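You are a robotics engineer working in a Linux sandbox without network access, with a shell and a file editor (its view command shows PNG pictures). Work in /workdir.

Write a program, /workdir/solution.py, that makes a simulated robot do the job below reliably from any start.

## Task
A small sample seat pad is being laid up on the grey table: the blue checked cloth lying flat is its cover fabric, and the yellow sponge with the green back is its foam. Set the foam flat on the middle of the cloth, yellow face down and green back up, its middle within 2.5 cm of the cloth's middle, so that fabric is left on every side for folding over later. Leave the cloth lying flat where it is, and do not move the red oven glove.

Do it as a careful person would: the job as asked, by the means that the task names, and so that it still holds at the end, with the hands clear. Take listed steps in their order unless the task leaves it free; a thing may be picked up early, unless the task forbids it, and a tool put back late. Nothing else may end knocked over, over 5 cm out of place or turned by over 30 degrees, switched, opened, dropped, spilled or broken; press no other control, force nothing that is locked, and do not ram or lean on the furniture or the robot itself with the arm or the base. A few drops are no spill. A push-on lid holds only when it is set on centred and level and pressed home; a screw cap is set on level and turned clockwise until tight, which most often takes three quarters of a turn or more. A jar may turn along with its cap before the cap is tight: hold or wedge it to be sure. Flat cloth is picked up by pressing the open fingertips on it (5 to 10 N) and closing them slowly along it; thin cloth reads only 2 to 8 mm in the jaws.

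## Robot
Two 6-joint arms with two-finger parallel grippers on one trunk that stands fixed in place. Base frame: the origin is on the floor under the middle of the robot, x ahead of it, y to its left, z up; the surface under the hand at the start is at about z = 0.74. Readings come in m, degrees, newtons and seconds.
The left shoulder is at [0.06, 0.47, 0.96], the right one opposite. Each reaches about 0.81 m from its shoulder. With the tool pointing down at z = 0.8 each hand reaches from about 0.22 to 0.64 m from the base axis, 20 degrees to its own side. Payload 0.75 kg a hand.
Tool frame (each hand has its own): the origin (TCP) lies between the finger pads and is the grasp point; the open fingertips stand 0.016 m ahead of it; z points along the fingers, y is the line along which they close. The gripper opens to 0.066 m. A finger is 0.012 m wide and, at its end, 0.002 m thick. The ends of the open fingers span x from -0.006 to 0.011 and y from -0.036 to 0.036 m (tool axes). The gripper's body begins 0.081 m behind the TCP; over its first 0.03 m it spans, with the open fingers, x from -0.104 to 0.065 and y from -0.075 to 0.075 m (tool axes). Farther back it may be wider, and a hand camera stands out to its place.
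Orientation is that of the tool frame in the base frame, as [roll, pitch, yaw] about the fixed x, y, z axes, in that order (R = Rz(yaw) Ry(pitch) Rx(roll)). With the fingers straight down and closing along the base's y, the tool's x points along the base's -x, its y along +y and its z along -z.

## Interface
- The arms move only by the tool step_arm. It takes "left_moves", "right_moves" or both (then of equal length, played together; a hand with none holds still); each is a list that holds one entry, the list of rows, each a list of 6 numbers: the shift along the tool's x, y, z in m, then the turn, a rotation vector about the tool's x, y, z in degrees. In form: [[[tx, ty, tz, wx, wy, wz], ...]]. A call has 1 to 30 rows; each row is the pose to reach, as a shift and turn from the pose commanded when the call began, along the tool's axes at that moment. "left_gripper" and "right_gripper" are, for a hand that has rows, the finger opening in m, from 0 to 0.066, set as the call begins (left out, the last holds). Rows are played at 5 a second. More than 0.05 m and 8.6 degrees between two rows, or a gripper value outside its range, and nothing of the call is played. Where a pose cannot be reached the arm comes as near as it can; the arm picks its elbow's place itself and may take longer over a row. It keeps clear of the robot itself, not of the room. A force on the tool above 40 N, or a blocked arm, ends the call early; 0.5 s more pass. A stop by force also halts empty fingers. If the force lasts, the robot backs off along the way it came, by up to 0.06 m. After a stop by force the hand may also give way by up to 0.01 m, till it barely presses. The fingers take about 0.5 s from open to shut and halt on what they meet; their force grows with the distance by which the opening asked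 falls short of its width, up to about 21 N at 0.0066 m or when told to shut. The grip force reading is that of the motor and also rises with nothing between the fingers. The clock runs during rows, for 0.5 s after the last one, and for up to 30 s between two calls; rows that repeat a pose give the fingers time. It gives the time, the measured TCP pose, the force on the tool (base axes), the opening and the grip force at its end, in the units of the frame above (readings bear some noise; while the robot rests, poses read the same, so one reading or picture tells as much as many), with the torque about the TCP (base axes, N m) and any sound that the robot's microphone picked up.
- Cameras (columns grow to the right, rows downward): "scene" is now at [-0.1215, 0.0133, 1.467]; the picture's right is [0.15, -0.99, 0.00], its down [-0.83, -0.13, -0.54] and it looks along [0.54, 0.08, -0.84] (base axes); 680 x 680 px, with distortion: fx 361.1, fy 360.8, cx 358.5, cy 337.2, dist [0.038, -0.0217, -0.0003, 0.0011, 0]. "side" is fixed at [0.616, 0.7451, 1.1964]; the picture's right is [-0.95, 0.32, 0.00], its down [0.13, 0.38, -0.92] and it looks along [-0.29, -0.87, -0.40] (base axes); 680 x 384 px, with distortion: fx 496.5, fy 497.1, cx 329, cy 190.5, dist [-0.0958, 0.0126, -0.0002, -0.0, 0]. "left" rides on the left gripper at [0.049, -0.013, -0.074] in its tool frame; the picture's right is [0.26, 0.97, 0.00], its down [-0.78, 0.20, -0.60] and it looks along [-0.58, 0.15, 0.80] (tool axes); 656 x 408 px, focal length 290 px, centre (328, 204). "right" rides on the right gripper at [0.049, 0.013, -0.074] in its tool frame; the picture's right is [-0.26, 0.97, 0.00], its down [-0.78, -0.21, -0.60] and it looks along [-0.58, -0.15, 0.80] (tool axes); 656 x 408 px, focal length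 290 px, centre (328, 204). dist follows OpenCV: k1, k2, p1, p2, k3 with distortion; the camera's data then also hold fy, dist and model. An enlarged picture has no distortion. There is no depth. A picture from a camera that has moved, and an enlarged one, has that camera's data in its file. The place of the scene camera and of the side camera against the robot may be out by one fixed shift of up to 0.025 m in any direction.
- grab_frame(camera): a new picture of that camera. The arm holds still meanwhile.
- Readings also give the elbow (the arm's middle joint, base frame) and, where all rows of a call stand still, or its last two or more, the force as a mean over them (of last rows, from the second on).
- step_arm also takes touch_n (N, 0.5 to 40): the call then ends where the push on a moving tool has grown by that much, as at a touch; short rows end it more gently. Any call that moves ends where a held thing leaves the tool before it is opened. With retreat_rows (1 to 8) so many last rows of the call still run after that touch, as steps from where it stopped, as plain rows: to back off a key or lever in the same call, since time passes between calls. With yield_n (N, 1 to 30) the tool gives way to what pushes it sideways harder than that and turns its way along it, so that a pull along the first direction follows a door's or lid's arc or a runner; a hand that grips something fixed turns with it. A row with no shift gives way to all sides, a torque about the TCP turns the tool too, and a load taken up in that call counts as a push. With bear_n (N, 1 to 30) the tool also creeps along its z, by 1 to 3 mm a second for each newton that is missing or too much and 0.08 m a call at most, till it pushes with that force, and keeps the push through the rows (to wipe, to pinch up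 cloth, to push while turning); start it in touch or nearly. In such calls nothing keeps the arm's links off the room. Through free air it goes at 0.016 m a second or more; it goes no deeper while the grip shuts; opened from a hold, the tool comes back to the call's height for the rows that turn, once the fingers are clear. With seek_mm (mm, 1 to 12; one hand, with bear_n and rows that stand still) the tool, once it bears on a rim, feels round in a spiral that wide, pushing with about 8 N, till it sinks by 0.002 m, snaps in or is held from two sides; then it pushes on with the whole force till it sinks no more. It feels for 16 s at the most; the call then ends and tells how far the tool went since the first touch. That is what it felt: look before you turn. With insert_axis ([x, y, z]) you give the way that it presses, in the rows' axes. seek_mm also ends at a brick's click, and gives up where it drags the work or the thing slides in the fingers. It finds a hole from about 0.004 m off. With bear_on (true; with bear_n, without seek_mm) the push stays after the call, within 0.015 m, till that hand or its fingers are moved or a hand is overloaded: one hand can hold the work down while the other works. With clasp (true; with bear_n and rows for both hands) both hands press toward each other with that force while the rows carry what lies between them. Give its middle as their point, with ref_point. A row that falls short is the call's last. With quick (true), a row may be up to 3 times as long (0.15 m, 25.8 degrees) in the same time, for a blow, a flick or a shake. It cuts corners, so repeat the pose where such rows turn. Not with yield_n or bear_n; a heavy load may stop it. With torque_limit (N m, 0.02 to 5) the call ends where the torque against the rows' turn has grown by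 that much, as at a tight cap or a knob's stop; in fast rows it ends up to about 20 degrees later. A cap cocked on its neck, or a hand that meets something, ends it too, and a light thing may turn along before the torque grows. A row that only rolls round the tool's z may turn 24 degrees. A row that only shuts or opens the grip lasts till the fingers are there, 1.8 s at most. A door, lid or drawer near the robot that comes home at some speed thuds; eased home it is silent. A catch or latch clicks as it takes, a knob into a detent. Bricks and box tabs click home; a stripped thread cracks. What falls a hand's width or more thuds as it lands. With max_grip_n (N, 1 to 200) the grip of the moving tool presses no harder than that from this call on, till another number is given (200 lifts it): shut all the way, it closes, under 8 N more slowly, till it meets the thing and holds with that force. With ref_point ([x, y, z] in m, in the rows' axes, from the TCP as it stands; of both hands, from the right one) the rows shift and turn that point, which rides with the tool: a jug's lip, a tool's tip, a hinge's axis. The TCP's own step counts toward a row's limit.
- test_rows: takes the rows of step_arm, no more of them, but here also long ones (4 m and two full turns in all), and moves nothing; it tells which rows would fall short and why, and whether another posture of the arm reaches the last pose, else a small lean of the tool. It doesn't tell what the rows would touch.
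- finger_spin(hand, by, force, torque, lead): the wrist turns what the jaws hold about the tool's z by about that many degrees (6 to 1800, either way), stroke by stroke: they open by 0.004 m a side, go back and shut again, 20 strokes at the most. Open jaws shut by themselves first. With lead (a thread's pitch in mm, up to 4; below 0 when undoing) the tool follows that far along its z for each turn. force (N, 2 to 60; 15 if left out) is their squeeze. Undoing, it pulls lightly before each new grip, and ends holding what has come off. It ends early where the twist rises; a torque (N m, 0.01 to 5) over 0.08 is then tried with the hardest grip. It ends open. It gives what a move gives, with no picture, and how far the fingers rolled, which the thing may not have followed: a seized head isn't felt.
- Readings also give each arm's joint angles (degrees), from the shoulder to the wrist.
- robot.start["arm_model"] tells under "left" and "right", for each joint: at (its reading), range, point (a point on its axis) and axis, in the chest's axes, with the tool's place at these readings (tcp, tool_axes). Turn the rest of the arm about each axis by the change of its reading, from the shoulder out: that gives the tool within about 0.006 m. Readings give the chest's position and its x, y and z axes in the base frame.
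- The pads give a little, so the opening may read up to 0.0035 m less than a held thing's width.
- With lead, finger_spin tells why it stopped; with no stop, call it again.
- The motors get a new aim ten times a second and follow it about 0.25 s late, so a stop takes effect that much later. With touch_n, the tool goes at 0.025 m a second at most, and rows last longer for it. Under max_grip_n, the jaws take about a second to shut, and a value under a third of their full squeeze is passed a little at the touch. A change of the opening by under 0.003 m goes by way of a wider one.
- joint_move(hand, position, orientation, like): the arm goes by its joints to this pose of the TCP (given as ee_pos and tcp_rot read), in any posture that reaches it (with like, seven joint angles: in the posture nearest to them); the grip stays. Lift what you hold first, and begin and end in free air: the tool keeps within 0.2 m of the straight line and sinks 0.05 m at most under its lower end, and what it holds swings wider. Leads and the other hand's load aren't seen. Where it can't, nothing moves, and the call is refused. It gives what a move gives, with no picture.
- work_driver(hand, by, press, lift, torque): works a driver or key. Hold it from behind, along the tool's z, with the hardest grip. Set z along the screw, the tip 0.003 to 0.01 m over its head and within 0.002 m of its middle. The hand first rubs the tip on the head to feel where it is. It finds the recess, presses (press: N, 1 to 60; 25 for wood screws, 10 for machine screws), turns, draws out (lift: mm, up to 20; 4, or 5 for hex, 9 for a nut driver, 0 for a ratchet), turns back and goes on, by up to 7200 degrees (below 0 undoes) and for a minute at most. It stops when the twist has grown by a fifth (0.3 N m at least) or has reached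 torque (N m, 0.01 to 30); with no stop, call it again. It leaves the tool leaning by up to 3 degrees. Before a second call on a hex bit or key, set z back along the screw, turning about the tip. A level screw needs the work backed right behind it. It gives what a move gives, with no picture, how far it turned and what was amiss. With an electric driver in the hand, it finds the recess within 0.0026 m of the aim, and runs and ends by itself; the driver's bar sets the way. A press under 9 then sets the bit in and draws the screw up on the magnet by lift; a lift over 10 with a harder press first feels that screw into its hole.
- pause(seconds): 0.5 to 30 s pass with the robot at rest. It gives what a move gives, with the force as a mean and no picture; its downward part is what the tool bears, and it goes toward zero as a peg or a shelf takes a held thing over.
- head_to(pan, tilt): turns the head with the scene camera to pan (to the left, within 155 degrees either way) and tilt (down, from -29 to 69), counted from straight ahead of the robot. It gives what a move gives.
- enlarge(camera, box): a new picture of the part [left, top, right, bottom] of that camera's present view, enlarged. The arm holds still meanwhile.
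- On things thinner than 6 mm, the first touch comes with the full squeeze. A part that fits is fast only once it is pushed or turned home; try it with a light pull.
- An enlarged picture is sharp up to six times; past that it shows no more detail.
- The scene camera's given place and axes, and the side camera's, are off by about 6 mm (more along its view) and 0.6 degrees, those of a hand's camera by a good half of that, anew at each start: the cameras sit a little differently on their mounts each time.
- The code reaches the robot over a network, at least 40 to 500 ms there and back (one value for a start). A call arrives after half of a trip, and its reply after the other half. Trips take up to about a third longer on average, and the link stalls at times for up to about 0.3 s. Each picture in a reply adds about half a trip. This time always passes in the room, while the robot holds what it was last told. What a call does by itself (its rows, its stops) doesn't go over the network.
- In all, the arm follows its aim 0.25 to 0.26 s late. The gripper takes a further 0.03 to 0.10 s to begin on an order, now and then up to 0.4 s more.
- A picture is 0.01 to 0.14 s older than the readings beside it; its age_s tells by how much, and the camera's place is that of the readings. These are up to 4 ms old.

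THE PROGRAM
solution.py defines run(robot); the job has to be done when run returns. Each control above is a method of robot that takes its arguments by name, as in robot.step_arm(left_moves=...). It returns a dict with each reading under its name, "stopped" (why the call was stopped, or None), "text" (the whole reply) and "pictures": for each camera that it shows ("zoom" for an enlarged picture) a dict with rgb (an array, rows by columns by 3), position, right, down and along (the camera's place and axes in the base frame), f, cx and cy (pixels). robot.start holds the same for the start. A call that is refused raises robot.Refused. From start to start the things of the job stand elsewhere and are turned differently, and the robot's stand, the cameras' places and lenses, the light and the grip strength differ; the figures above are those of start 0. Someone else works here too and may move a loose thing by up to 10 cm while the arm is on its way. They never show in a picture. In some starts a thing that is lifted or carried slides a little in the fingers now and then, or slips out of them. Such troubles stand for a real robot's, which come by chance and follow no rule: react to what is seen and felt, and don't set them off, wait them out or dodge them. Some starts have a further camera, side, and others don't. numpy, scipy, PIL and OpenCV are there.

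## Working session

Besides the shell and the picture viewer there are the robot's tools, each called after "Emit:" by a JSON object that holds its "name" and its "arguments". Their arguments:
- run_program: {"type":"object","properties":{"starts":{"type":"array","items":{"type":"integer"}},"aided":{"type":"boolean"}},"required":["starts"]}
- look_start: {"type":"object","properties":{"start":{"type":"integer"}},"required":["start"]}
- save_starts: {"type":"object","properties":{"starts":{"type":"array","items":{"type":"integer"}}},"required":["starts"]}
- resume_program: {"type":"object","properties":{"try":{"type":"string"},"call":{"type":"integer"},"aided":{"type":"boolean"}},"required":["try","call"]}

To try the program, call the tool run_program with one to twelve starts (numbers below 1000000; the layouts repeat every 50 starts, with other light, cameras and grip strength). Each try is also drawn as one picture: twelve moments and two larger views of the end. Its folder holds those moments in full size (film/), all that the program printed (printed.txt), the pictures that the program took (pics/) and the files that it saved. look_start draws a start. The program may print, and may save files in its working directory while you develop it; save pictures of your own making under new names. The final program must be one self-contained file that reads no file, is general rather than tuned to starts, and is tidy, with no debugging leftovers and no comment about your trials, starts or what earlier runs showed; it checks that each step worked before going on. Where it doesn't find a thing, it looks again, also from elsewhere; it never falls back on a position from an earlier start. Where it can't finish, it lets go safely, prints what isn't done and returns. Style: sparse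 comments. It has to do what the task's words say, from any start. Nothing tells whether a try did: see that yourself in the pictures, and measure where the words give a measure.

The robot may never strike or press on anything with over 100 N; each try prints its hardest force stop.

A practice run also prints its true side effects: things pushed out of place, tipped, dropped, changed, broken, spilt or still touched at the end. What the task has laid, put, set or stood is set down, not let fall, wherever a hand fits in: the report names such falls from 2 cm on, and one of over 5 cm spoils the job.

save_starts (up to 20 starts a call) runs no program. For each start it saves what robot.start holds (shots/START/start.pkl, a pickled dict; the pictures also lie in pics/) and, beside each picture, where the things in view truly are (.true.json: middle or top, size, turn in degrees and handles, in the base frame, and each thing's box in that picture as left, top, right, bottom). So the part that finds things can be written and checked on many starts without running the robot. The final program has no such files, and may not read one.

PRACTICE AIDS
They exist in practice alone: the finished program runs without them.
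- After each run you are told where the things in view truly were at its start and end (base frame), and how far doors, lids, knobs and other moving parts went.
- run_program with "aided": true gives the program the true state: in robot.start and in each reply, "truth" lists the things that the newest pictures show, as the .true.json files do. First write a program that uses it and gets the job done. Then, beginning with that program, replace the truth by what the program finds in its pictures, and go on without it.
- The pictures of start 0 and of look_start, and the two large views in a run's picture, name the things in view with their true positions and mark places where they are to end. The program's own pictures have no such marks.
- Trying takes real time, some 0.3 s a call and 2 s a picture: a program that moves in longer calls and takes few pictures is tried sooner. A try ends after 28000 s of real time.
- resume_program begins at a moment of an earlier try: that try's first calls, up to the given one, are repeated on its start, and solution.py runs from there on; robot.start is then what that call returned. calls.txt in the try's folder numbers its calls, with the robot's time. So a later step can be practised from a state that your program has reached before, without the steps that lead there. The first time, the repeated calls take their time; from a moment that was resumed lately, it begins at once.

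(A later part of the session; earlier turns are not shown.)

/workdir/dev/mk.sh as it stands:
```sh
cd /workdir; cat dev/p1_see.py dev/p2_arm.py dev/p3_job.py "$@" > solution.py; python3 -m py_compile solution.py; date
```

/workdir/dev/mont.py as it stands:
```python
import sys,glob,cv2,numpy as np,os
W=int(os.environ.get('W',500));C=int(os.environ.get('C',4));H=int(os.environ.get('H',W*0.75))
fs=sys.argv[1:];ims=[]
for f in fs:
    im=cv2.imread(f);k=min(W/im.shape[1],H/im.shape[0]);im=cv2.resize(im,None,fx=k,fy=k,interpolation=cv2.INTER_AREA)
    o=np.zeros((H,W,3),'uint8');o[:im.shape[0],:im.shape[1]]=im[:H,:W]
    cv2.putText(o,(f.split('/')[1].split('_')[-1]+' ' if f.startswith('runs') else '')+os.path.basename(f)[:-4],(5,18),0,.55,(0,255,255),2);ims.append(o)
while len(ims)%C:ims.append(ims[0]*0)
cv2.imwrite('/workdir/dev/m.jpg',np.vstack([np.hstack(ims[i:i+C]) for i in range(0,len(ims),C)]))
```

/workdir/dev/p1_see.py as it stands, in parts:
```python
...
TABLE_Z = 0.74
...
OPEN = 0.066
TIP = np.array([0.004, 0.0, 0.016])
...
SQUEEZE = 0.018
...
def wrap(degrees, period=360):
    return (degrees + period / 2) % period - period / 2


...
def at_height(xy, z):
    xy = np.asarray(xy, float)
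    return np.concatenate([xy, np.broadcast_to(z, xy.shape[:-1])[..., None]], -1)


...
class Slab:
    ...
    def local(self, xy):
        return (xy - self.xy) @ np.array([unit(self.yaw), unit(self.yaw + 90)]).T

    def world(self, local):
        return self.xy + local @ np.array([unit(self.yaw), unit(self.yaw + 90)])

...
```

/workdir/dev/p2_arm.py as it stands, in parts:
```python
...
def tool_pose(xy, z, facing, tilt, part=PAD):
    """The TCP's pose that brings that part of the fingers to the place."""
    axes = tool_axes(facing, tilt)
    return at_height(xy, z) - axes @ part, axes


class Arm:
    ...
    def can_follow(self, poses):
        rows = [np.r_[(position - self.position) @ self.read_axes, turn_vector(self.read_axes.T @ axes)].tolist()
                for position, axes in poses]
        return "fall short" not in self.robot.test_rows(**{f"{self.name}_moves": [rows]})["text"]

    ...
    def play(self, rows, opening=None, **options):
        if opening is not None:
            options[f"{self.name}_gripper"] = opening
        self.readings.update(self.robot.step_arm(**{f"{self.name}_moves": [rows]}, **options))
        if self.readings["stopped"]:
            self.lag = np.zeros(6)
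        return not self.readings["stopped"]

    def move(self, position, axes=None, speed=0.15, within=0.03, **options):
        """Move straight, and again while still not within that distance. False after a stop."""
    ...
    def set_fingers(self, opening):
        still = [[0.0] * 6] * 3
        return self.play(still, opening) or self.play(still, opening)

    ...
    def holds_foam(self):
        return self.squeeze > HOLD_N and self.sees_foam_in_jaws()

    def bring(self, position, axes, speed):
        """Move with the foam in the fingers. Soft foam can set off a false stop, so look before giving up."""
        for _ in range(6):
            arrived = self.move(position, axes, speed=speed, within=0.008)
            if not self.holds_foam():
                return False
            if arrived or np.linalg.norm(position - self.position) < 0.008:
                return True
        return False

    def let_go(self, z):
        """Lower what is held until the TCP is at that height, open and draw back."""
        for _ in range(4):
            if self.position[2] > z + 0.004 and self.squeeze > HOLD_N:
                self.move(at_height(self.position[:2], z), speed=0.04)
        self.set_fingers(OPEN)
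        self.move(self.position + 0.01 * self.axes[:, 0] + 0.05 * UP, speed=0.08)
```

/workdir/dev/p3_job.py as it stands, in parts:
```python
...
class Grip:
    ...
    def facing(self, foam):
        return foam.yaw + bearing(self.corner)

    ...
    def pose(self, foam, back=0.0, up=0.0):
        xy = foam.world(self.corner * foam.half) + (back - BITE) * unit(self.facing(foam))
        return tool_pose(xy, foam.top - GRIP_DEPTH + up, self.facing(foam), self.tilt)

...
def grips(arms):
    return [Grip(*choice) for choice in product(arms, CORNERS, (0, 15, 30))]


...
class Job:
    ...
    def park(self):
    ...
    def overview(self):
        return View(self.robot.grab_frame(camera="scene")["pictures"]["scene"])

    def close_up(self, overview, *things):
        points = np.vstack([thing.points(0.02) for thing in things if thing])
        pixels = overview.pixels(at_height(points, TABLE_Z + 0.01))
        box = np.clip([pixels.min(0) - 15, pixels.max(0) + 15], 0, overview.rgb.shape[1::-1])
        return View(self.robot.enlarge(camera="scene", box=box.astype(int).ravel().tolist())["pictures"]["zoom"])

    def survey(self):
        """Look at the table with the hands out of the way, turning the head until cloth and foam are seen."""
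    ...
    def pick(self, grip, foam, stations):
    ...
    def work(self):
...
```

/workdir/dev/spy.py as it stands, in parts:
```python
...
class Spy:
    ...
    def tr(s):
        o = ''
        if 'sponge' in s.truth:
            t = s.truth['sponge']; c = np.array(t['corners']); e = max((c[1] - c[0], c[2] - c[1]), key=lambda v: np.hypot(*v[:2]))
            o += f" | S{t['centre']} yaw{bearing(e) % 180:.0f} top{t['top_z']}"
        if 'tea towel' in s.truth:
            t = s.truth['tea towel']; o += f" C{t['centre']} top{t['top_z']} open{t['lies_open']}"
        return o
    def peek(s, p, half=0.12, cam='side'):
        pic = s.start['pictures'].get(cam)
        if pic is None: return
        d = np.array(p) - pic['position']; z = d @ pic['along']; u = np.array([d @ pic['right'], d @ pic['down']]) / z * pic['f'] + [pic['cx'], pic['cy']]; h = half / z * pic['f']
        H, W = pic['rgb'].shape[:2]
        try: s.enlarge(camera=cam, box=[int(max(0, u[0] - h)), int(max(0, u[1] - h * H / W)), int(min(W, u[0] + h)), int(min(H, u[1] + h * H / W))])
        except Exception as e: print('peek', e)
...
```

```bash
cd /workdir; python3 - <<'E'
p='dev/p2_arm.py'; s=open(p).read()
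old=s[s.index('    def bring('):s.index('    def let_go')]
new='''    def bring(self, position, axes, speed):
        """Move with the foam in the fingers. It may chatter there and stop the arm; another squeeze settles it."""
        for opening in (None, None, SQUEEZE - 0.004, None, SQUEEZE + 0.009, None, SQUEEZE, None):
            if opening:
                self.set_fingers(opening)
            arrived = self.move(position, axes, speed=speed, within=0.008)
            if not self.holds_foam():
                return False
            if arrived or np.linalg.norm(position - self.position) < 0.008:
                return True
        return False

'''
s=s.replace(old,new)
open(p,'w').write(s)
E
cat > dev/x_slide.py <<'E'
PRESS_N = 2.5
def run(robot):
    r = Spy(robot); job = Job(r); job.cloth_home = np.array([0.4153, -0.0357])
    try: job.work()
    except Unfinished as e: print('RES', e)
    print(' '*2600+'.')
E
sh dev/mk.sh dev/spy.py dev/spy2.py dev/x_slide.py
```

```text
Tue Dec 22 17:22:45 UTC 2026
```

Emit:
{"name": "resume_program", "arguments": {"try": "021_start202", "call": 73, "aided": true}}

```text
start 202: the program ran to its end; ended at 126 s after 33 calls; force stops 0; side effects: none; picture: runs/023_start202/film.png
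truly, at the start (base frame, m): sponge middle [0.298, 0.003, 0.756]; staff table top [0.48, -0.125, 0.74], turned 90.0 degrees; tea towel middle [0.418, -0.051, 0.751], its own corners [[0.585, -0.16, 0.741], [0.583, -0.156, 0.743], [0.577, -0.158, 0.744], [0.572, -0.157, 0.746]], 25% lying open; oven glove middle [0.618, 0.064, 0.754], turned 90.0 degrees
truly, at the end (base frame, m): sponge middle [0.426, -0.059, 0.76]; staff table top [0.48, -0.125, 0.74], turned 90.0 degrees; tea towel middle [0.417, -0.064, 0.744], its own corners [[0.591, -0.161, 0.741], [0.589, -0.158, 0.743], [0.583, -0.16, 0.744], [0.578, -0.158, 0.746]], 25% lying open
                                                                                                                                                                                                                                                                                                                                                                                                                                                                                                                                                                                                                                                                                                                                                                                                                                                                                                                                                                                                                                                                                                                                                                                                                                                                                                                                                                                                                                                                                                                                                                                                                                                                                                                                                                                                        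                                                                                                                                                                                                                                                                                                                                                                                                                                                                                                                                                                                                                                                                                                                                                                                          .
```

```bash
cd /workdir; grep -B1 -A1 '= press\|SURVEY\|RES' runs/023_*/printed.txt | grep -v '^--\|enlarge\|^ *\.$' | cut -c1-190
```

```text
  = fit_foam (<[ 0.4007 -0.0951] yaw102.3 top0.7780> rv[0. 0. 0.])
SURVEY cloth [ 0.398  -0.0958] 8.9 [166. 116.] rel [2.7 0.7] bare 1.0 true [ 8.  4. 17.]  | S[0.415, -0.106, 0.76] yaw102 top0.776 C[0.407, -0.11, 0.743] top0.761 open0.26
>> slide_cloth (Job Scene [0.019  0.0659])
  #7 t85.6 l n12 p[0.4229,0.0024,0.7609] r[-179.8,15.2,73.9] F[-14.5,16.4,7.9] w0.0656 g0.1 | S[0.415,-0.106,0.76] yaw102 top0.776 C[0.407,-0.11,0.743] top0.761 open0.26 
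  = press True
  #8 t88.2 l n10 p[0.4331,0.0404,0.7611] r[179.1,17.6,74.2] F[9.3,-21.1,6.4] w0.0657 g0.1 | S[0.421,-0.085,0.76] yaw101 top0.776 C[0.412,-0.09,0.743] top0.765 open0.26 
  = fit_foam (<[ 0.4063 -0.0721] yaw101.5 top0.7780> rv[0. 0. 0.])
SURVEY cloth [ 0.4026 -0.0759] 8.7 [166. 116.] rel [3.7 3.8] bare 1.0 true [ 9.  5. 17.]  | S[0.421, -0.085, 0.76] yaw101 top0.776 C[0.412, -0.09, 0.743] top0.765 open0.26
>> slide_cloth (Job Scene [0.0145 0.046 ])
  #18 t102.9 l n12 p[0.4382,0.0298,0.7611] r[-179.8,14.8,72.6] F[-10.4,12.8,7.7] w0.0654 g0.1 | S[0.421,-0.085,0.76] yaw101 top0.776 C[0.412,-0.09,0.743] top0.765 open0.26 
  = press True
  #19 t105.1 l n8 p[0.4442,0.0516,0.7613] r[179.0,16.9,72.5] F[11.3,-19.8,4.6] w0.0658 g0.4 | S[0.422,-0.08,0.76] yaw101 top0.776 C[0.414,-0.085,0.743] top0.766 open0.26 
  = fit_foam (<[ 0.4077 -0.0694] yaw101.4 top0.7780> rv[0. 0. 0.])
SURVEY cloth [ 0.4042 -0.0705] 8.5 [166. 115.] rel [3.5 1.2] bare 1.0 true [ 8.  5. 17.]  | S[0.422, -0.08, 0.76] yaw101 top0.776 C[0.414, -0.085, 0.743] top0.766 open0.26
>> slide_cloth (Job Scene [0.0129 0.0406])
  #28 t118.8 l n12 p[0.4352,0.026,0.7612] r[-179.5,15.0,72.6] F[-10.7,12.5,7.4] w0.0656 g0.1 | S[0.422,-0.08,0.76] yaw101 top0.776 C[0.414,-0.085,0.743] top0.767 open0.26 
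  = press True
  #29 t120.8 l n7 p[0.4451,0.0492,0.7613] r[179.0,16.6,72.0] F[13.0,-17.4,2.1] w0.0656 g0.0 | S[0.426,-0.06,0.76] yaw97 top0.776 C[0.417,-0.066,0.744] top0.772 open0.26 
  = fit_foam (<[ 0.4116 -0.0462] yaw98.7 top0.7780> rv[0. 0. 0.])
SURVEY cloth [ 0.4084 -0.0489] 5.2 [166. 115.] rel [3.3 2.8] bare 1.0 true [ 9.  5. 16.]  | S[0.426, -0.059, 0.76] yaw98 top0.776 C[0.417, -0.064, 0.744] top0.774 open0.25
```

```bash
cd /workdir; ls -lt dev | head -50; ls -d runs/0{0,1}* | sed 's/runs\///' | tr '\n' ' ' | cut -c1-2500
```

```text
total 7016
-rw-r--r-- 1 agent agent     197 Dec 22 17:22 x_slide.py
-rw-r--r-- 1 agent agent    8125 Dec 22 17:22 p2_arm.py
-rw-r--r-- 1 agent agent     305 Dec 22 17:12 x_chat.py
-rw-r--r-- 1 agent agent  223752 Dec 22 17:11 m.jpg
-rw-r--r-- 1 agent agent   14826 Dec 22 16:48 p3_job.py
-rw-r--r-- 1 agent agent   13900 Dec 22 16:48 p1_see.py
-rw-r--r-- 1 agent agent  496941 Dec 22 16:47 o5.png
-rw-r--r-- 1 agent agent  580232 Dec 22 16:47 o4.png
-rw-r--r-- 1 agent agent  297693 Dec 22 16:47 o3.png
-rw-r--r-- 1 agent agent  308301 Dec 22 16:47 o2.png
-rw-r--r-- 1 agent agent  289778 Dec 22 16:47 o1.png
-rw-r--r-- 1 agent agent  299823 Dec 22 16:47 o0.png
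-rw-r--r-- 1 agent agent     607 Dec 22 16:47 ovl.py
-rw-r--r-- 1 agent agent      70 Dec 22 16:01 quiet.py
-rw-r--r-- 1 agent agent    3357 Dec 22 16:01 spy.py
-rw-r--r-- 1 agent agent     226 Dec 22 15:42 sum.sh
-rw-r--r-- 1 agent agent    1299 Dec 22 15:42 e11.py
-rw-r--r-- 1 agent agent    1420 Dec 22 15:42 keys.py
-rw-r--r-- 1 agent agent    1208 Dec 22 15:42 spy2.py
-rw-r--r-- 1 agent agent    1050 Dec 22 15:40 t5.py
-rw-r--r-- 1 agent agent     551 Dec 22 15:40 t6.py
-rw-r--r-- 1 agent agent    1365 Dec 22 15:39 t4.py
-rw-r--r-- 1 agent agent   10926 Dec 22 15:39 p3_old.py
-rw-r--r-- 1 agent agent   12366 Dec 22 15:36 p1_old.py
-rw-r--r-- 1 agent agent    3532 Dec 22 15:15 e10.py
-rw-r--r-- 1 agent agent    3070 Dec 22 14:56 e9.py
-rw-r--r-- 1 agent agent     240 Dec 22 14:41 log.sh
-rw-r--r-- 1 agent agent     986 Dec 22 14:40 t2.py
-rw-r--r-- 1 agent agent   10577 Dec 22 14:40 p3_width.py
-rw-r--r-- 1 agent agent 1536015 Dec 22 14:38 hard.jpg
-rw-r--r-- 1 agent agent    2049 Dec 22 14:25 e8.py
-rw-r--r-- 1 agent agent    1355 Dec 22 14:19 e7.py
-rw-r--r-- 1 agent agent     370 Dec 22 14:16 lag.py
-rw-r--r-- 1 agent agent    1072 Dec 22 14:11 e6.py
-rw-r--r-- 1 agent agent    1532 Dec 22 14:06 t3.py
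-rw-r--r-- 1 agent agent    1954 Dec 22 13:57 e5.py
-rw-r--r-- 1 agent agent     119 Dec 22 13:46 mk.sh
-rw-r--r-- 1 agent agent    1796 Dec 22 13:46 size.py
-rw-r--r-- 1 agent agent    1625 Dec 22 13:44 e3.py
-rw-r--r-- 1 agent agent    1001 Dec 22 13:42 e2.py
-rw-r--r-- 1 agent agent    1098 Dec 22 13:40 t1.py
-rw-r--r-- 1 agent agent    1362 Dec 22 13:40 col.py
-rw-r--r-- 1 agent agent    1999 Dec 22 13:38 tips2.py
-rw-r--r-- 1 agent agent     754 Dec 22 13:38 tips.py
-rw-r--r-- 1 agent agent     644 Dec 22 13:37 mont.py
-rw-r--r-- 1 agent agent    1051 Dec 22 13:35 e1.py
-rw-r--r-- 1 agent agent    2557 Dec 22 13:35 xlib.py
-rw-r--r-- 1 agent agent    1560 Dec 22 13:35 cal.py
-rw-r--r-- 1 agent agent    1000 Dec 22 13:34 hard.py
004_start18 005_start0 006_start1 006_start20 006_start9 007_start0 007_start1 007_start20 007_start9 008_start0 008_start1 008_start15 008_start22 009_start0 009_start15 009_start22 009_start9 010_start0 010_start15 010_start22 010_start9 011_start0 011_start15 011_start9 012_start0 012_start1 012_start4 013_start14 013_start15 013_start17 013_start22 013_start29 013_start42 013_start46 013_start7 013_start8 013_start9 014_start118 014_start14 014_start18 014_start2 014_start32 014_start68 014_start8 014_start82 015_start10 015_start14 015_start16 015_start25 015_start28 015_start46 015_start49 015_start52 015_start6 015_start68 015_start75 015_start8 016_start10 016_start16 016_start18 016_start2 016_start25 016_start28 016_start46 016_start49 016_start64 017_start2 017_start46 017_start60 017_start75 018_start200 018_start201 018_start203 018_start204 018_start205 018_start209 018_start211 018_start212 018_start213 018_start215 018_start217 018_start219 019_start220 019_start221 019_start222 019_start223 019_start224 019_start226 019_start227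 019_start229 019_start230 019_start231 019_start233 019_start234 
```

```bash
cd /workdir; cat dev/e10.py; grep 'RES\|#.* t[0-9]' runs/015_start16/printed.txt | sed 's/ r\[[^]]*\]//g; s/ open0.2.//' | cut -c1-190 | tail -32
```

```text
def run(robot):
    n = which(robot)
    robot = Spy(robot)
    job = Job(robot); job.park()
    L, R = job.arms
    job.readings.update(robot.head_to(pan=0, tilt=55))
    def look(tag):
        v = View(robot.enlarge(camera='scene', box=[190, 190, 550, 490])['pictures']['zoom']); robot.peek([.42, -.03, .78], .3)
        t = robot.truth['tea towel']; print('RES', tag, robot.tr(), t.get('corners') or t); return v
    v = look('start'); cloth = find_cloth(v); foam = find_foam(v)
    still = [[0.0] * 6]
    def tip(xy, z, facing): return tool_pose(xy, TABLE_Z + z, facing, 0, TIP)
    def press(arm, xy, facing, force=6, opening=OPEN, z=0.016):
        arm.move(*tip(xy, 0.1, facing), speed=0.2, opening=opening); arm.move(*tip(xy, z, facing), speed=0.08)
        arm.play(still * 12, bear_n=force); robot.peek(arm.position, .2)
    def pinch(arm, xy, facing, inward):
        press(arm, xy, facing)
        d = at_height(inward, 0) @ arm.read_axes
        arm.play([list(np.r_[d * min(k / 5, 1), 0, 0, 0]) for k in range(1, 11)], 0.0, bear_n=6, max_grip_n=30); arm.look(); robot.peek(arm.position, .2)
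        print('RES pinch', arm.opening, arm.squeeze)
    def draw():
        sc = job.survey(); plan = job.plan_draw(sc)
        if plan is None: return
        g = plan.grip; arm = g.arm
        f = job.pick(g, sc.foam, [(0.05, 0.09), (0.04, 0.03), (0.03, 0.002)])
        if f is None: return
        d = plan.goal.xy - sc.foam.xy; D = np.linalg.norm(d); c0 = np.array(robot.truth['tea towel']['centre'])
        look('gripped')
        for s in (0.03, 0.06, D):
            job.bring(arm, *g.pose(replace(f, xy=f.xy + d / D * min(s, D)), up=0.002), 0.04); look(f'pull{s:.3f}')
            if np.linalg.norm(robot.truth['tea towel']['centre'] - c0) > 0.018:
                job.bring(arm, *g.pose(f), 0.04); look('back'); break
            if s >= D: break
        job.let_go(arm, g.pose(f)[0][2])
    if n in (6, 10, 28, 16, 49):
        draw()
    if n in (46, 52, 25):
        xy = cloth.world([-0.02 if n == 46 else -0.06 if n == 52 else 0, -0.09]); press(R, xy, cloth.yaw - 90)
        D = {46: .04, 52: .065, 25: .13}[n]
        R.move(R.position + at_height(D * unit(cloth.yaw - 90), 0), speed=0.04, bear_n=6, within=1); look('dragged')
        if n != 25: draw()
    if n in (68, 75):
        f = cloth.yaw + (180 if n == 68 else 90); A = R if n == 68 else L
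        xy0 = cloth.world([-cloth.half[0] + 0.02, 0] if n == 68 else [0, cloth.half[1] - 0.02]); pinch(A, xy0, f, [0, 0])
        for dx, z in ((0.03, 0.06), (0.08, 0.12)):
            A.move(*tip(xy0 - dx * unit(f), z, f), speed=0.08); look(f'up{dx}')
        for dx, z in ((0.03, 0.06), (0, 0.02)):
            A.move(*tip(xy0 - dx * unit(f), z, f), speed=0.08)
        A.set_fingers(OPEN)
    if n in (8, 14):
        xy = cloth.world(np.clip(cloth.local(foam.xy + [0, -0.16]), -cloth.half + .04, cloth.half - .04))
        press(R, xy, -90, 20)
        g = [g for g in job.grips([L], (15,)) if abs(wrap(foam.yaw + bearing(g.corner) - 135)) < 20][0]
        globals()['SQUEEZE'] = 0.0; globals()['BITE'] = 0.027
        f = job.pick(g, foam, [(0.04, 0.09), (0.02, 0.04)])
        for dx, dy, dz, yaw in ((0, 0.02, 0, 0), (0, 0.02, 0.03, 0), (0.03, 0.02, 0, -25), (-0.03, 0.02, 0, 25), (0, 0.04, 0, 0), (0, 0.07, 0, 0)) if f else ():
            job.bring(L, *g.pose(replace(f, xy=f.xy + [dx, dy], yaw=f.yaw + yaw), up=dz), 0.03); look(f'pull{dx, dy, dz} {L.squeeze}')
        L.set_fingers(OPEN)
    job.park(); look('end')
    print(' ' * 2600 + '.')
  #1 t3.0 l n12 p[0.329,0.3793,0.9812] F[12.1,-5.9,1.0] w0.0662 g0.0 r n12 p[0.3297,-0.3808,0.9786] F[12.5,5.2,0.7] w0.0659 g0.1 | S[0.361,0.159,0.758] yaw91 top0.776 C[0.47,-0.001,0.743] to
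RES start  | S[0.361, 0.159, 0.758] yaw91 top0.776 C[0.47, -0.001, 0.743] top0.756 [[0.306, 0.115, 0.741], [0.306, -0.112, 0.742], [0.637, -0.115, 0.741], [0.632, 0.116, 0.741]]
  #8 t8.8 l n7 p[0.2965,0.2234,0.8536] F[-6.7,7.3,2.3] w0.0662 g0.1 | S[0.361,0.159,0.758] yaw91 top0.776 C[0.47,-0.001,0.743] top0.756 
  #10 t10.8 l n5 p[0.3153,0.2152,0.7915] F[-8.6,6.5,4.0] w0.0662 g0.0 | S[0.361,0.159,0.758] yaw91 top0.776 C[0.47,-0.001,0.743] top0.756 
  #12 t12.3 l n3 p[0.3244,0.2115,0.7648] F[-8.9,7.3,4.7] w0.0662 g0.0 | S[0.361,0.159,0.758] yaw91 top0.776 C[0.47,-0.001,0.743] top0.756 
  #14 t14.3 l n5 p[0.3436,0.1877,0.7633] F[-6.6,6.9,4.3] w0.0662 g0.0 | S[0.361,0.159,0.758] yaw91 top0.776 C[0.47,-0.001,0.743] top0.756 
  #15 t16.1 l n3 p[0.3434,0.1869,0.7634] F[-7.0,8.8,4.4] w0.0192 g8.6 | S[0.361,0.159,0.757] yaw93 top0.776 C[0.469,-0.001,0.743] top0.756 
RES gripped  | S[0.361, 0.159, 0.757] yaw92 top0.776 C[0.469, -0.001, 0.743] top0.756 [[0.306, 0.118, 0.741], [0.305, -0.11, 0.742], [0.636, -0.115, 0.741], [0.632, 0.116, 0.741]]
  #20 t18.4 l n5 p[0.3437,0.2171,0.7662] F[9.8,-9.3,-7.0] w0.0191 g8.2 | S[0.361,0.188,0.759] yaw91 top0.778 C[0.456,0.019,0.743] top0.756 
RES pull0.030  | S[0.361, 0.189, 0.759] yaw91 top0.778 C[0.456, 0.019, 0.743] top0.756 [[0.282, -0.075, 0.742], [0.611, -0.111, 0.741], [0.628, 0.12, 0.741], [0.304, 0.152, 0.741]]
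  #24 t20.6 l n5 p[0.3457,0.1911,0.7625] F[-9.0,11.2,5.5] w0.0191 g7.1 | S[0.363,0.164,0.757] yaw90 top0.775 C[0.459,0.01,0.743] top0.756 
RES back  | S[0.363, 0.163, 0.757] yaw90 top0.775 C[0.459, 0.01, 0.743] top0.756 [[0.289, -0.09, 0.742], [0.619, -0.111, 0.741], [0.624, 0.12, 0.741], [0.307, 0.131, 0.741]]
  #28 t22.7 l n3 p[0.3453,0.19,0.7615] F[-6.5,7.6,3.5] w0.0659 g0.2 | S[0.364,0.164,0.758] yaw84 top0.775 C[0.459,0.008,0.743] top0.756 
  #30 t24.5 l n5 p[0.337,0.1971,0.8119] F[8.6,-10.4,-6.3] w0.0658 g0.0 | S[0.364,0.164,0.758] yaw84 top0.775 C[0.459,0.008,0.743] top0.756 
  #31 t25.7 l n3 p[0.3364,0.197,0.8609] F[-1.4,0.0,-8.1] w0.0658 g0.2 | S[0.364,0.164,0.758] yaw84 top0.775 C[0.459,0.008,0.743] top0.756 
  #32 t27.7 l n7 p[0.3265,0.3801,0.9795] F[8.2,-3.7,0.0] w0.0658 g0.0 | S[0.364,0.164,0.758] yaw84 top0.775 C[0.459,0.008,0.743] top0.756 
RES end  | S[0.364, 0.164, 0.758] yaw84 top0.775 C[0.459, 0.008, 0.743] top0.756 [[0.292, -0.096, 0.742], [0.621, -0.111, 0.741], [0.624, 0.12, 0.741], [0.305, 0.129, 0.741]]
```

```bash
cd /workdir; for s in 8 14; do grep 'RES\|#.* t[0-9]' runs/015_start$s/printed.txt | sed 's/ r\[[^]]*\]//g; s/ open0.2.//; s/, /,/g' | awk '/RES/{sub(/\|.*top0.[0-9]* /,"")}1' | cut -c1-170 | sed -n '2p;5p;9,26p'; done; cat dev/e9.py | tail -32
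```

```text
RES start  [[0.261,0.026,0.741],[0.254,-0.202,0.743],[0.585,-0.211,0.741],[0.571,0.026,0.76]]
  #7 t12.6 r n12 p[0.4055,-0.0949,0.7601] F[-7.0,-9.3,24.8] w0.066 g0.1 | S[0.435,0.046,0.759] yaw93 top0.778 C[0.423,-0.091,0.747] top0.787 
  #14 t21.4 l n3 p[0.4194,0.0772,0.7706] F[-11.3,12.7,4.6] w0.0033 g33.2 | S[0.446,0.047,0.757] yaw85 top0.775 C[0.423,-0.09,0.747] top0.786 
  #17 t23.7 l n5 p[0.4138,0.0948,0.7692] F[10.7,-17.7,-4.8] w0.0035 g32.4 | S[0.442,0.061,0.757] yaw88 top0.777 C[0.424,-0.089,0.747] top0.78 
RES pull(0,0.02,0) 32.4  [[0.264,0.03,0.741],[0.258,-0.198,0.743],[0.588,-0.205,0.741],[0.575,0.03,0.761]]
  #21 t26.5 l n7 p[0.4165,0.1016,0.7948] F[-0.9,-5.2,-10.6] w0.0035 g33.0 | S[0.443,0.069,0.771] yaw86 top0.801 C[0.424,-0.086,0.747] top0.779 
RES pull(0,0.02,0.03) 33.0  [[0.265,0.031,0.741],[0.26,-0.198,0.743],[0.588,-0.199,0.741],[0.574,0.031,0.757]]
  #25 t29.9 l n10 p[0.4594,0.0997,0.774] F[-16.8,9.3,3.9] w0.0035 g32.8 | S[0.469,0.058,0.761] yaw66 top0.783 C[0.427,-0.085,0.747] top0.789 
RES pull(0.03,0.02,0) 32.8  [[0.279,0.037,0.741],[0.259,-0.191,0.743],[0.588,-0.2,0.741],[0.573,0.032,0.76]]
  #29 t34.4 l n15 p[0.3838,0.0949,0.7712] F[11.4,-15.2,-8.2] w0.0026 g33.2 | S[0.424,0.073,0.758] yaw102 top0.78 C[0.423,-0.08,0.747] top0.778 
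RES pull(-0.03,0.02,0) 33.2  [[0.269,0.032,0.741],[0.263,-0.196,0.742],[0.591,-0.184,0.741],[0.566,0.033,0.753]]
  #33 t37.5 l n8 p[0.4125,0.1132,0.7708] F[-10.1,3.4,6.4] w0.0029 g33.2 | S[0.439,0.076,0.757] yaw81 top0.777 C[0.423,-0.078,0.746] top0.78 
  #34 t38.8 l n3 p[0.4167,0.1173,0.7705] F[-12.1,4.8,4.6] w0.0025 g33.4 | S[0.441,0.079,0.757] yaw79 top0.777 C[0.423,-0.077,0.746] top0.78 
RES pull(0,0.04,0) 33.4  [[0.266,0.031,0.741],[0.265,-0.198,0.742],[0.592,-0.179,0.741],[0.561,0.053,0.747]]
  #38 t41.6 l n7 p[0.4145,0.1425,0.7703] F[9.9,-24.4,-5.5] w0.0025 g32.5 | S[0.437,0.097,0.758] yaw76 top0.781 C[0.42,-0.068,0.746] top0.781 
RES pull(0,0.07,0) 32.5  [[0.266,0.03,0.741],[0.271,-0.198,0.742],[0.59,-0.16,0.741],[0.551,0.071,0.741]]
  #42 t44.1 l n3 p[0.4225,0.1578,0.7682] F[7.9,-7.6,-5.3] w0.066 g0.1 | S[0.409,0.067,0.758] yaw107 top0.776 C[0.42,-0.069,0.746] top0.787 
  #44 t46.0 l n5 p[0.4218,0.1592,0.8534] F[-1.1,0.0,-9.6] w0.066 g0.0 | S[0.409,0.067,0.758] yaw107 top0.776 C[0.42,-0.069,0.746] top0.787 
  #45 t47.6 r n5 p[0.4037,-0.0946,0.8369] F[-0.7,0.0,-8.7] w0.0661 g0.0 | S[0.41,0.065,0.758] yaw103 top0.775 C[0.416,-0.074,0.746] top0.787 
  #46 t50.3 l n10 p[0.3275,0.3797,0.9828] F[12.0,-6.5,-0.1] w0.066 g0.1 r n10 p[0.3295,-0.3792,0.9833] F[13.1,5.0,0.8] w0.0661 g0.1 | S[0.41,0.065,0.758] yaw103 top0.775 
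RES start  [[0.308,0.113,0.772],[0.303,-0.108,0.741],[0.633,-0.106,0.741],[0.618,0.11,0.781]]
  #7 t12.9 r n12 p[0.3528,-0.0169,0.7644] F[1.2,-0.8,22.7] w0.0658 g0.0 | S[0.312,0.132,0.76] yaw94 top0.779 C[0.465,0.003,0.747] top0.791 
  #14 t22.4 l n3 p[0.3086,0.1594,0.7704] F[-6.8,7.1,6.3] w0.0143 g18.9 | S[0.32,0.129,0.757] yaw89 top0.777 C[0.465,0.003,0.748] top0.79 
  #17 t24.5 l n5 p[0.3063,0.1774,0.7735] F[8.1,-12.7,-8.1] w0.0138 g17.8 | S[0.318,0.143,0.757] yaw95 top0.778 C[0.465,0.004,0.747] top0.791 
RES pull(0,0.02,0) 17.8  [[0.312,0.125,0.769],[0.302,-0.097,0.759],[0.63,-0.108,0.741],[0.616,0.109,0.785]]
  #21 t27.0 l n6 p[0.3051,0.182,0.7965] F[-2.0,-2.3,-10.8] w0.0133 g17.5 | S[0.316,0.15,0.77] yaw94 top0.798 C[0.465,0.005,0.747] top0.791 
RES pull(0,0.02,0.03) 17.5  [[0.311,0.126,0.778],[0.301,-0.095,0.758],[0.629,-0.108,0.741],[0.616,0.109,0.785]]
  #25 t30.5 l n10 p[0.3452,0.1843,0.7719] F[-8.8,2.5,8.5] w0.0134 g16.7 | S[0.344,0.147,0.756] yaw73 top0.774 C[0.465,0.005,0.747] top0.791 
RES pull(0.03,0.02,0) 16.7  [[0.3,-0.092,0.755],[0.628,-0.108,0.741],[0.616,0.109,0.785],[0.33,0.129,0.769]]
  #29 t35.0 l n15 p[0.2746,0.1745,0.7714] F[10.3,-12.8,-5.2] w0.0132 g16.6 | S[0.297,0.145,0.757] yaw105 top0.776 C[0.458,0.01,0.748] top0.792 
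RES pull(-0.03,0.02,0) 16.6  [[0.296,0.126,0.77],[0.299,-0.091,0.753],[0.623,-0.101,0.749],[0.605,0.113,0.787]]
  #33 t37.9 l n8 p[0.302,0.1952,0.7704] F[0.9,-13.7,9.0] w0.0135 g17.1 | S[0.312,0.156,0.756] yaw89 top0.773 C[0.458,0.01,0.747] top0.792 
RES pull(0,0.04,0) 17.1  [[0.303,0.133,0.768],[0.297,-0.09,0.753],[0.623,-0.101,0.75],[0.605,0.113,0.788]]
  #37 t40.8 l n8 p[0.308,0.2344,0.7707] F[6.1,-11.4,-3.6] w0.0013 g6.3 | S[0.323,0.159,0.757] yaw73 top0.774 C[0.458,0.012,0.747] top0.792 
RES pull(0,0.07,0) 6.3  [[0.294,-0.085,0.754],[0.621,-0.102,0.752],[0.604,0.112,0.788],[0.309,0.137,0.77]]
  #41 t44.1 l n3 p[0.3066,0.2341,0.7705] F[1.0,-1.7,1.0] w0.0662 g0.0 | S[0.303,0.139,0.761] yaw96 top0.782 C[0.458,0.011,0.747] top0.793 
  #43 t45.8 l n4 p[0.308,0.2406,0.8534] F[-2.4,1.2,-9.5] w0.0662 g0.1 | S[0.303,0.139,0.761] yaw96 top0.782 C[0.458,0.011,0.747] top0.793 
  #44 t47.4 r n5 p[0.35,-0.0185,0.8368] F[-1.2,-2.0,-7.3] w0.0663 g0.1 | S[0.304,0.14,0.761] yaw94 top0.781 C[0.457,0.011,0.747] top0.793 
  #45 t50.3 l n11 p[0.3275,0.3798,0.9807] F[-1.0,-1.4,-9.1] w0.0662 g0.0 r n11 p[0.3275,-0.3784,0.9818] F[12.4,3.6,1.7] w0.0663 g0.0 | S[0.304,0.14,0.761] yaw94 top0.781 
RES end  [[0.3,0.119,0.773],[0.293,-0.093,0.742],[0.621,-0.102,0.75],[0.604,0.112,0.788]]
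        print('RES pinch', arm.opening, arm.squeeze)
    if n == 18:
        xy = cloth.world([0, -0.09]); press(R, xy, -90)
        R.move(R.position + [0, -0.12, 0], speed=0.04, bear_n=6, within=1); look('dragged')
    if n == 68:
        xy = cloth.world([-0.02, -cloth.half[1] + 0.02]); pinch(R, xy, 180, [0, 0.03]); xy = R.place_of(TIP)[:2]
        R.move(*tip(xy + [0, -0.03], 0.03, 180), speed=0.05); look('lifted')
        R.move(*tip(xy + [0, -0.2], 0.03, 180), speed=0.06); look('pulled')
        R.move(*tip(xy + [0, -0.21], 0.015, 180), speed=0.06); R.set_fingers(OPEN)
    if n in (32, 82, 118):
        if n == 82: f = 180; xy0 = cloth.world([-cloth.half[0] + 0.03, 0]); pinch(R, xy0, f, [0, 0])
        else: f = -90; xy0 = cloth.world([-cloth.half[0] + 0.02, 0]); pinch(R, xy0, f, [0.03 * (n == 32), 0])
        for dx, z in ((0.04, 0.06), (0.11, 0.11), (0.22, 0.11)):
            R.move(*tip(xy0 + [dx, 0], z, f), speed=0.08); look(f'up{dx}')
        for dx, z in ((0.11, 0.11), (0.03, 0.06), (0, 0.02)):
            R.move(*tip(xy0 + [dx, 0], z, f), speed=0.08)
        R.set_fingers(OPEN)
    if n == 2:
        xy = cloth.world([0, cloth.half[1] + 0.025]); press(L, xy, 90, 3)
        L.move(L.position + [0, -0.095, 0], speed=0.04, bear_n=3, within=1); look('pushed')
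    if n in (8, 14):
        sc = Scene(v, cloth, foam, 0.8, GRID[v.map(v.red, TABLE_Z + .02)][::5])
        xy = cloth.world(np.clip(cloth.local(foam.xy + [0, -0.17]), -cloth.half + .04, cloth.half - .04))
        press(R, xy, -90, 10)
        g = [g for g in job.grips([L], (15,)) if abs(wrap(foam.yaw + bearing(g.corner) - 135)) < 20][0]
        globals()['SQUEEZE'] = 0.008
        f = job.pick(g, foam, [(0.04, 0.09), (0.02, 0.04)])
        for dy in (0.02, 0.04, 0.08) if f else ():
            job.bring(L, *g.pose(replace(f, xy=f.xy + [0, dy])), 0.03); look(f'pull{dy} {L.squeeze}')
        L.set_fingers(OPEN)
    job.park(); look('end')
    print(' ' * 2600 + '.')
```

```bash
cd /workdir; ls runs/015_start8/pics/*.png | xargs -n1 basename | tr '\n' ' '; ls runs/021_start216/pics/*.png | xargs -n1 basename | tr '\n' ' ';  ls runs/021_start249/pics/*.png | xargs -n1 basename | tr '\n' ' '
```

```text
000_left.png 000_right.png 000_scene.png 000_side.png 003_zoom.png 004_zoom.png 009_zoom.png 012_left.png 014_left.png 018_zoom.png 019_left.png 021_left.png 022_zoom.png 023_zoom.png 026_left.png 027_zoom.png 028_zoom.png 030_left.png 031_zoom.png 032_zoom.png 035_left.png 036_zoom.png 037_zoom.png 040_left.png 041_zoom.png 042_zoom.png 045_left.png 046_zoom.png 047_zoom.png 049_zoom.png 054_zoom.png 055_zoom.png 000_left.png 000_right.png 000_scene.png 000_side.png 002_scene.png 003_zoom.png 006_left.png 009_left.png 011_left.png 013_left.png 017_left.png 018_scene.png 020_left.png 021_zoom.png 023_left.png 024_zoom.png 027_left.png 033_scene.png 034_zoom.png 000_left.png 000_right.png 000_scene.png 000_side.png 002_scene.png 003_zoom.png 007_left.png 010_left.png 013_left.png 015_left.png 019_left.png 020_scene.png 022_left.png 023_zoom.png 025_left.png 026_zoom.png 029_left.png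 037_scene.png 038_zoom.png 042_right.png 
```

```bash
cd /workdir; W=640 H=420 C=3 python3 dev/mont.py runs/021_start216/pics/{003_zoom,011_left}.png runs/021_start249/pics/003_zoom.png runs/015_start8/pics/{028,047,055}_zoom.png
```

```text
(no output)
```

View /workdir/dev/m.jpg

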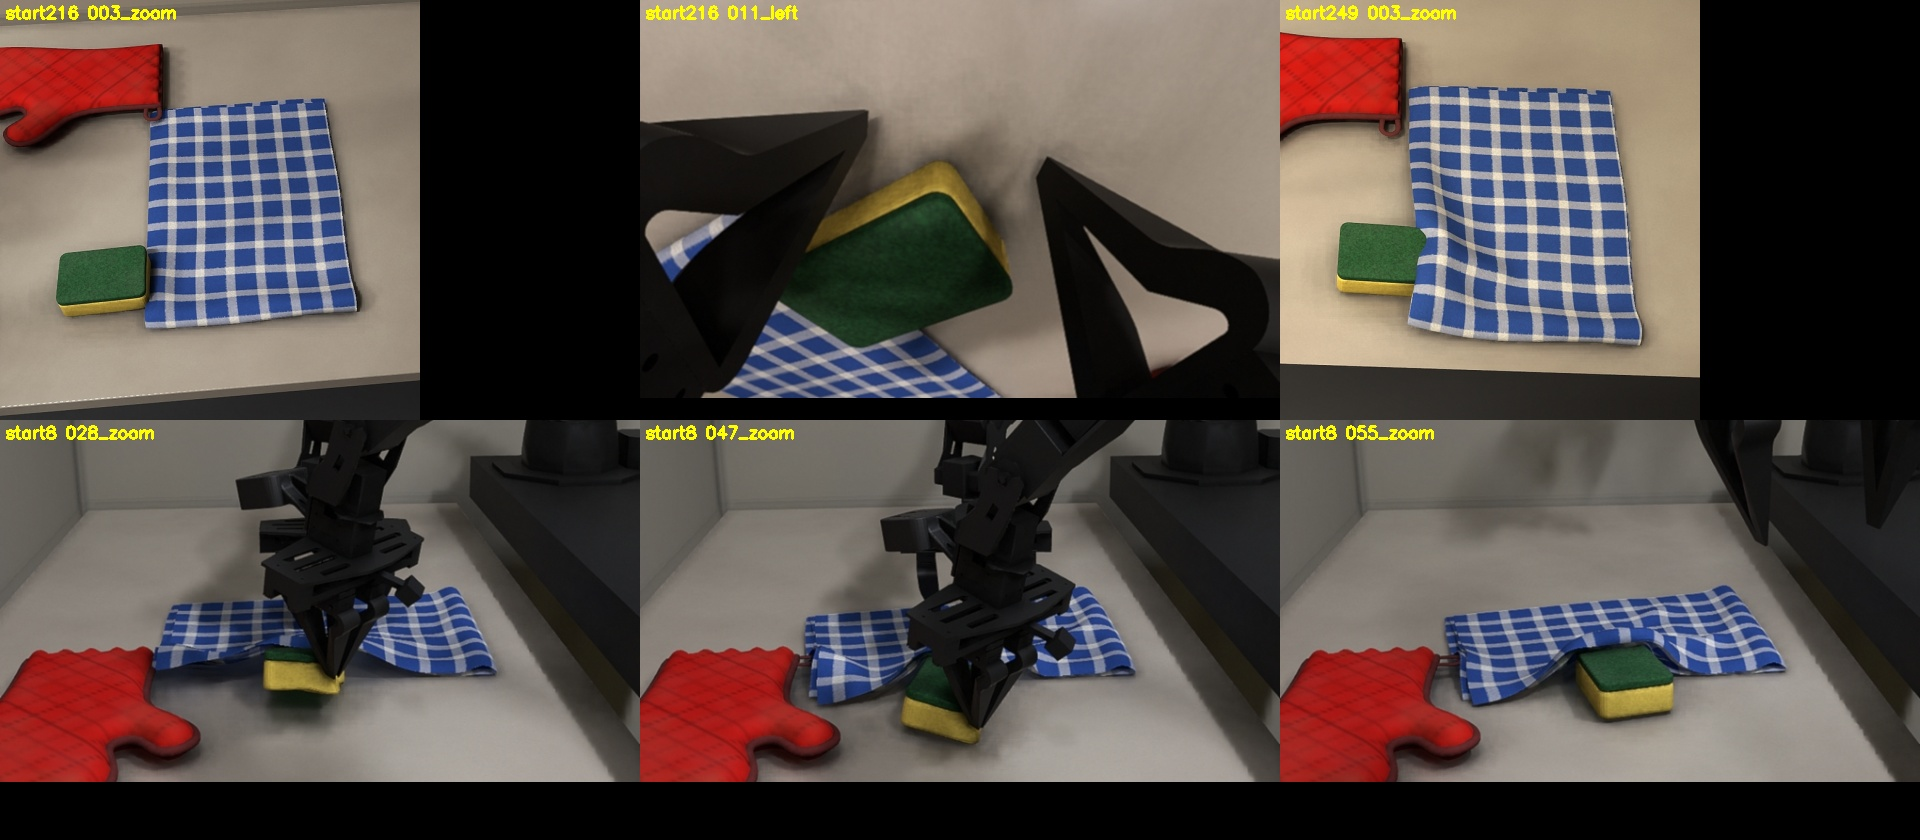

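```bash
cd /workdir; cat > dev/x_pin.py <<'E'
def run(robot):
    robot = Spy(robot); job = Job(robot); L, R = job.arms
    sc = job.survey(); cloth, foam = sc.cloth, sc.foam
    ov = job.overview()
    def look(tag):
        job.close_up(ov, cloth, foam); robot.peek(at_height(foam.xy, .77), .15)
        print('RES', tag, robot.tr())
    still = [[0.0] * 6]
    loc = cloth.local(foam.xy)
    xy = cloth.world(np.array([np.clip(loc[0], -0.12, 0.12), 0.02]))
    for tilt in (15, 30):
        ps = [tool_pose(xy, TABLE_Z + z, -90, tilt, TIP) for z in (0.1, 0.018)]
        if R.can_follow(ps): break
    R.move(*ps[0], speed=0.2); R.move(*ps[1], speed=0.08); R.play(still * 12, bear_n=15, bear_on=True)
    g = [g for g in grips([L]) if g.tilt == 15 and abs(wrap(g.facing(foam) - 135)) < 25][0]
    globals()['SQUEEZE'] = 0.008; globals()['BITE'] = 0.024
    f = job.pick(g, foam, [(0.04, 0.09), (0.02, 0.04)])
    look('gripped')
    for dx, dy, dz, yaw in ((0, 0.015, 0.003, 0), (0, 0.03, 0.003, 0), (0, 0.03, 0.03, 0), (0, 0.02, 0.06, 0), (0, 0.045, 0.003, 0), (0, 0.045, 0.003, 0), (0, 0.06, 0.003, 0), (0, 0.08, 0.003, 0)) if f else ():
        ok = L.bring(*g.pose(replace(f, xy=f.xy + [dx, dy], yaw=f.yaw + yaw), up=dz), 0.03)
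        L.play([[0.0, 0, 0, 0, 0, 4 * (-1) ** i] for i in range(14)] + still)
        look(f'pull{dx, dy, dz} {ok} {L.squeeze} {job.readings["left_ft_force"]}')
    L.set_fingers(OPEN)
    job.park(); look('end')
    print(' ' * 2600 + '.')
E
sh dev/mk.sh dev/spy.py dev/spy2.py dev/x_pin.py
```

```text
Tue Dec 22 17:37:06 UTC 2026
```

Emit:
{"name": "run_program", "arguments": {"starts": [216,249,16,49], "aided": true}}

```text
start 216: the program ran to its end; ended at 98 s after 65 calls; force stops 0; side effects: none; picture: runs/024_start216/film.png
truly, at the start (base frame, m): sponge middle [0.361, 0.159, 0.758]; staff table top [0.53, -0.075, 0.74], turned 90.0 degrees; tea towel middle [0.47, -0.001, 0.743], its own corners [[0.637, -0.115, 0.741], [0.635, -0.111, 0.743], [0.628, -0.112, 0.744], [0.624, -0.112, 0.746]], 26% lying open; oven glove middle [0.668, 0.249, 0.754], turned 90.0 degrees
truly, at the end (base frame, m): sponge middle [0.378, 0.2, 0.759]; staff table top [0.53, -0.075, 0.74], turned 90.0 degrees; oven glove middle [0.668, 0.249, 0.754], turned 90.0 degrees; tea towel middle [0.464, 0.034, 0.743], its own corners [[0.625, -0.086, 0.741], [0.623, -0.081, 0.743], [0.617, -0.082, 0.744], [0.612, -0.082, 0.746]], 26% lying open
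                                                                                                                                                                                                                                                                                                                                                                                                                                                                                                                                                                                                                                                                                                                                                                                                                                                                                                                                                                                                                                                                                                                                                                                                                                                                                                                                                                                                                                                                                                                                                                                                                                                                                                                                                                                                                                                                                                                                                                                                                                                                                                                                                                                                                                                                                                                                                                                                                                                                                                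                                                                                                  .

start 249: the program ran to its end; ended at 101 s after 60 calls; force stops 0; side effects: none; picture: runs/024_start249/film.png
truly, at the start (base frame, m): sponge middle [0.332, -0.007, 0.758]; staff table top [0.48, -0.225, 0.74], turned 90.0 degrees; tea towel middle [0.417, -0.148, 0.746], its own corners [[0.583, -0.262, 0.741], [0.581, -0.259, 0.743], [0.575, -0.259, 0.744], [0.57, -0.258, 0.746]], 26% lying open; oven glove middle [0.56, 0.129, 0.754], turned 90.0 degrees
truly, at the end (base frame, m): sponge middle [0.342, 0.009, 0.764]; staff table top [0.48, -0.225, 0.74], turned 90.0 degrees; tea towel middle [0.418, -0.136, 0.745], its own corners [[0.581, -0.253, 0.741], [0.579, -0.249, 0.743], [0.573, -0.249, 0.744], [0.568, -0.248, 0.746]], 26% lying open; oven glove middle [0.56, 0.129, 0.754], turned 90.0 degrees
                                                                                                                                                                                                                                                                                                                                                                                                                                                                                                                                                                                                                                                                                                                                                                                                                                                                                                                                                                                                                                                                                                                                                                                                                                                                                                                                                                                                                                                                                        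                                                                                                                                                                                                                                                                                                                                                                                                                                                                                                                                                                                                                                                                                                                                                                                                                                                                                                                                                                                                                                                                                                          .

start 16: the program ran to its end; ended at 80 s after 66 calls; force stops 0; side effects: none; picture: runs/024_start16/film.png
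truly, at the start (base frame, m): sponge middle [0.361, 0.159, 0.758]; staff table top [0.53, -0.075, 0.74], turned 90.0 degrees; tea towel middle [0.47, -0.001, 0.743], its own corners [[0.637, -0.115, 0.741], [0.635, -0.111, 0.743], [0.628, -0.112, 0.744], [0.624, -0.112, 0.746]], 26% lying open; oven glove middle [0.668, 0.249, 0.754], turned 90.0 degrees
truly, at the end (base frame, m): sponge middle [0.368, 0.198, 0.759]; staff table top [0.53, -0.075, 0.74], turned 90.0 degrees; oven glove middle [0.668, 0.249, 0.754], turned 90.0 degrees; tea towel middle [0.463, 0.034, 0.743], its own corners [[0.624, -0.086, 0.741], [0.622, -0.081, 0.743], [0.616, -0.082, 0.744], [0.611, -0.082, 0.746]], 26% lying open
                                                                                                                                                                                                                                                                                                                                                                                                                                                                                                                                                                                                                                                                                                                                                                                                                                                                                                                                                                                                                                                                                                                                                                                                                                                                                                                                                                                                                                                                                                                                                                                                                                                                                                                                          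                                                                                                                                                                                                                                                                                                                                                                                                                                                                                                                                                                                                                                                                                                                                                                                                                                                        .

start 49: the program ran to its end; ended at 79 s after 64 calls; force stops 0; side effects: none; picture: runs/024_start49/film.png
truly, at the start (base frame, m): sponge middle [0.332, -0.008, 0.758]; staff table top [0.48, -0.225, 0.74], turned 90.0 degrees; tea towel middle [0.417, -0.148, 0.746], its own corners [[0.583, -0.263, 0.741], [0.581, -0.259, 0.743], [0.575, -0.259, 0.744], [0.57, -0.258, 0.746]], 26% lying open; oven glove middle [0.56, 0.129, 0.754], turned 90.0 degrees
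truly, at the end (base frame, m): sponge middle [0.325, 0.016, 0.756]; staff table top [0.48, -0.225, 0.74], turned 90.0 degrees; tea towel middle [0.414, -0.116, 0.745], its own corners [[0.582, -0.225, 0.741], [0.58, -0.221, 0.743], [0.574, -0.222, 0.744], [0.569, -0.221, 0.746]], 25% lying open; oven glove middle [0.56, 0.129, 0.754], turned 90.0 degrees
                                                                                                                                                                                                                                                                                                                                                                                                                                                                                                                                                                                                                                                                                                                                                                                                                                                                                                                                                                                                                                                                                                                                                                                                                                                                                                                                                                                                                                                                                                                                                                                                                                                                                                                                                                                                                                                                                                                                                                                                                                                                                                                       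                                                                                                                                                                                                                                                                                                                                                                                                                                                                           .
```

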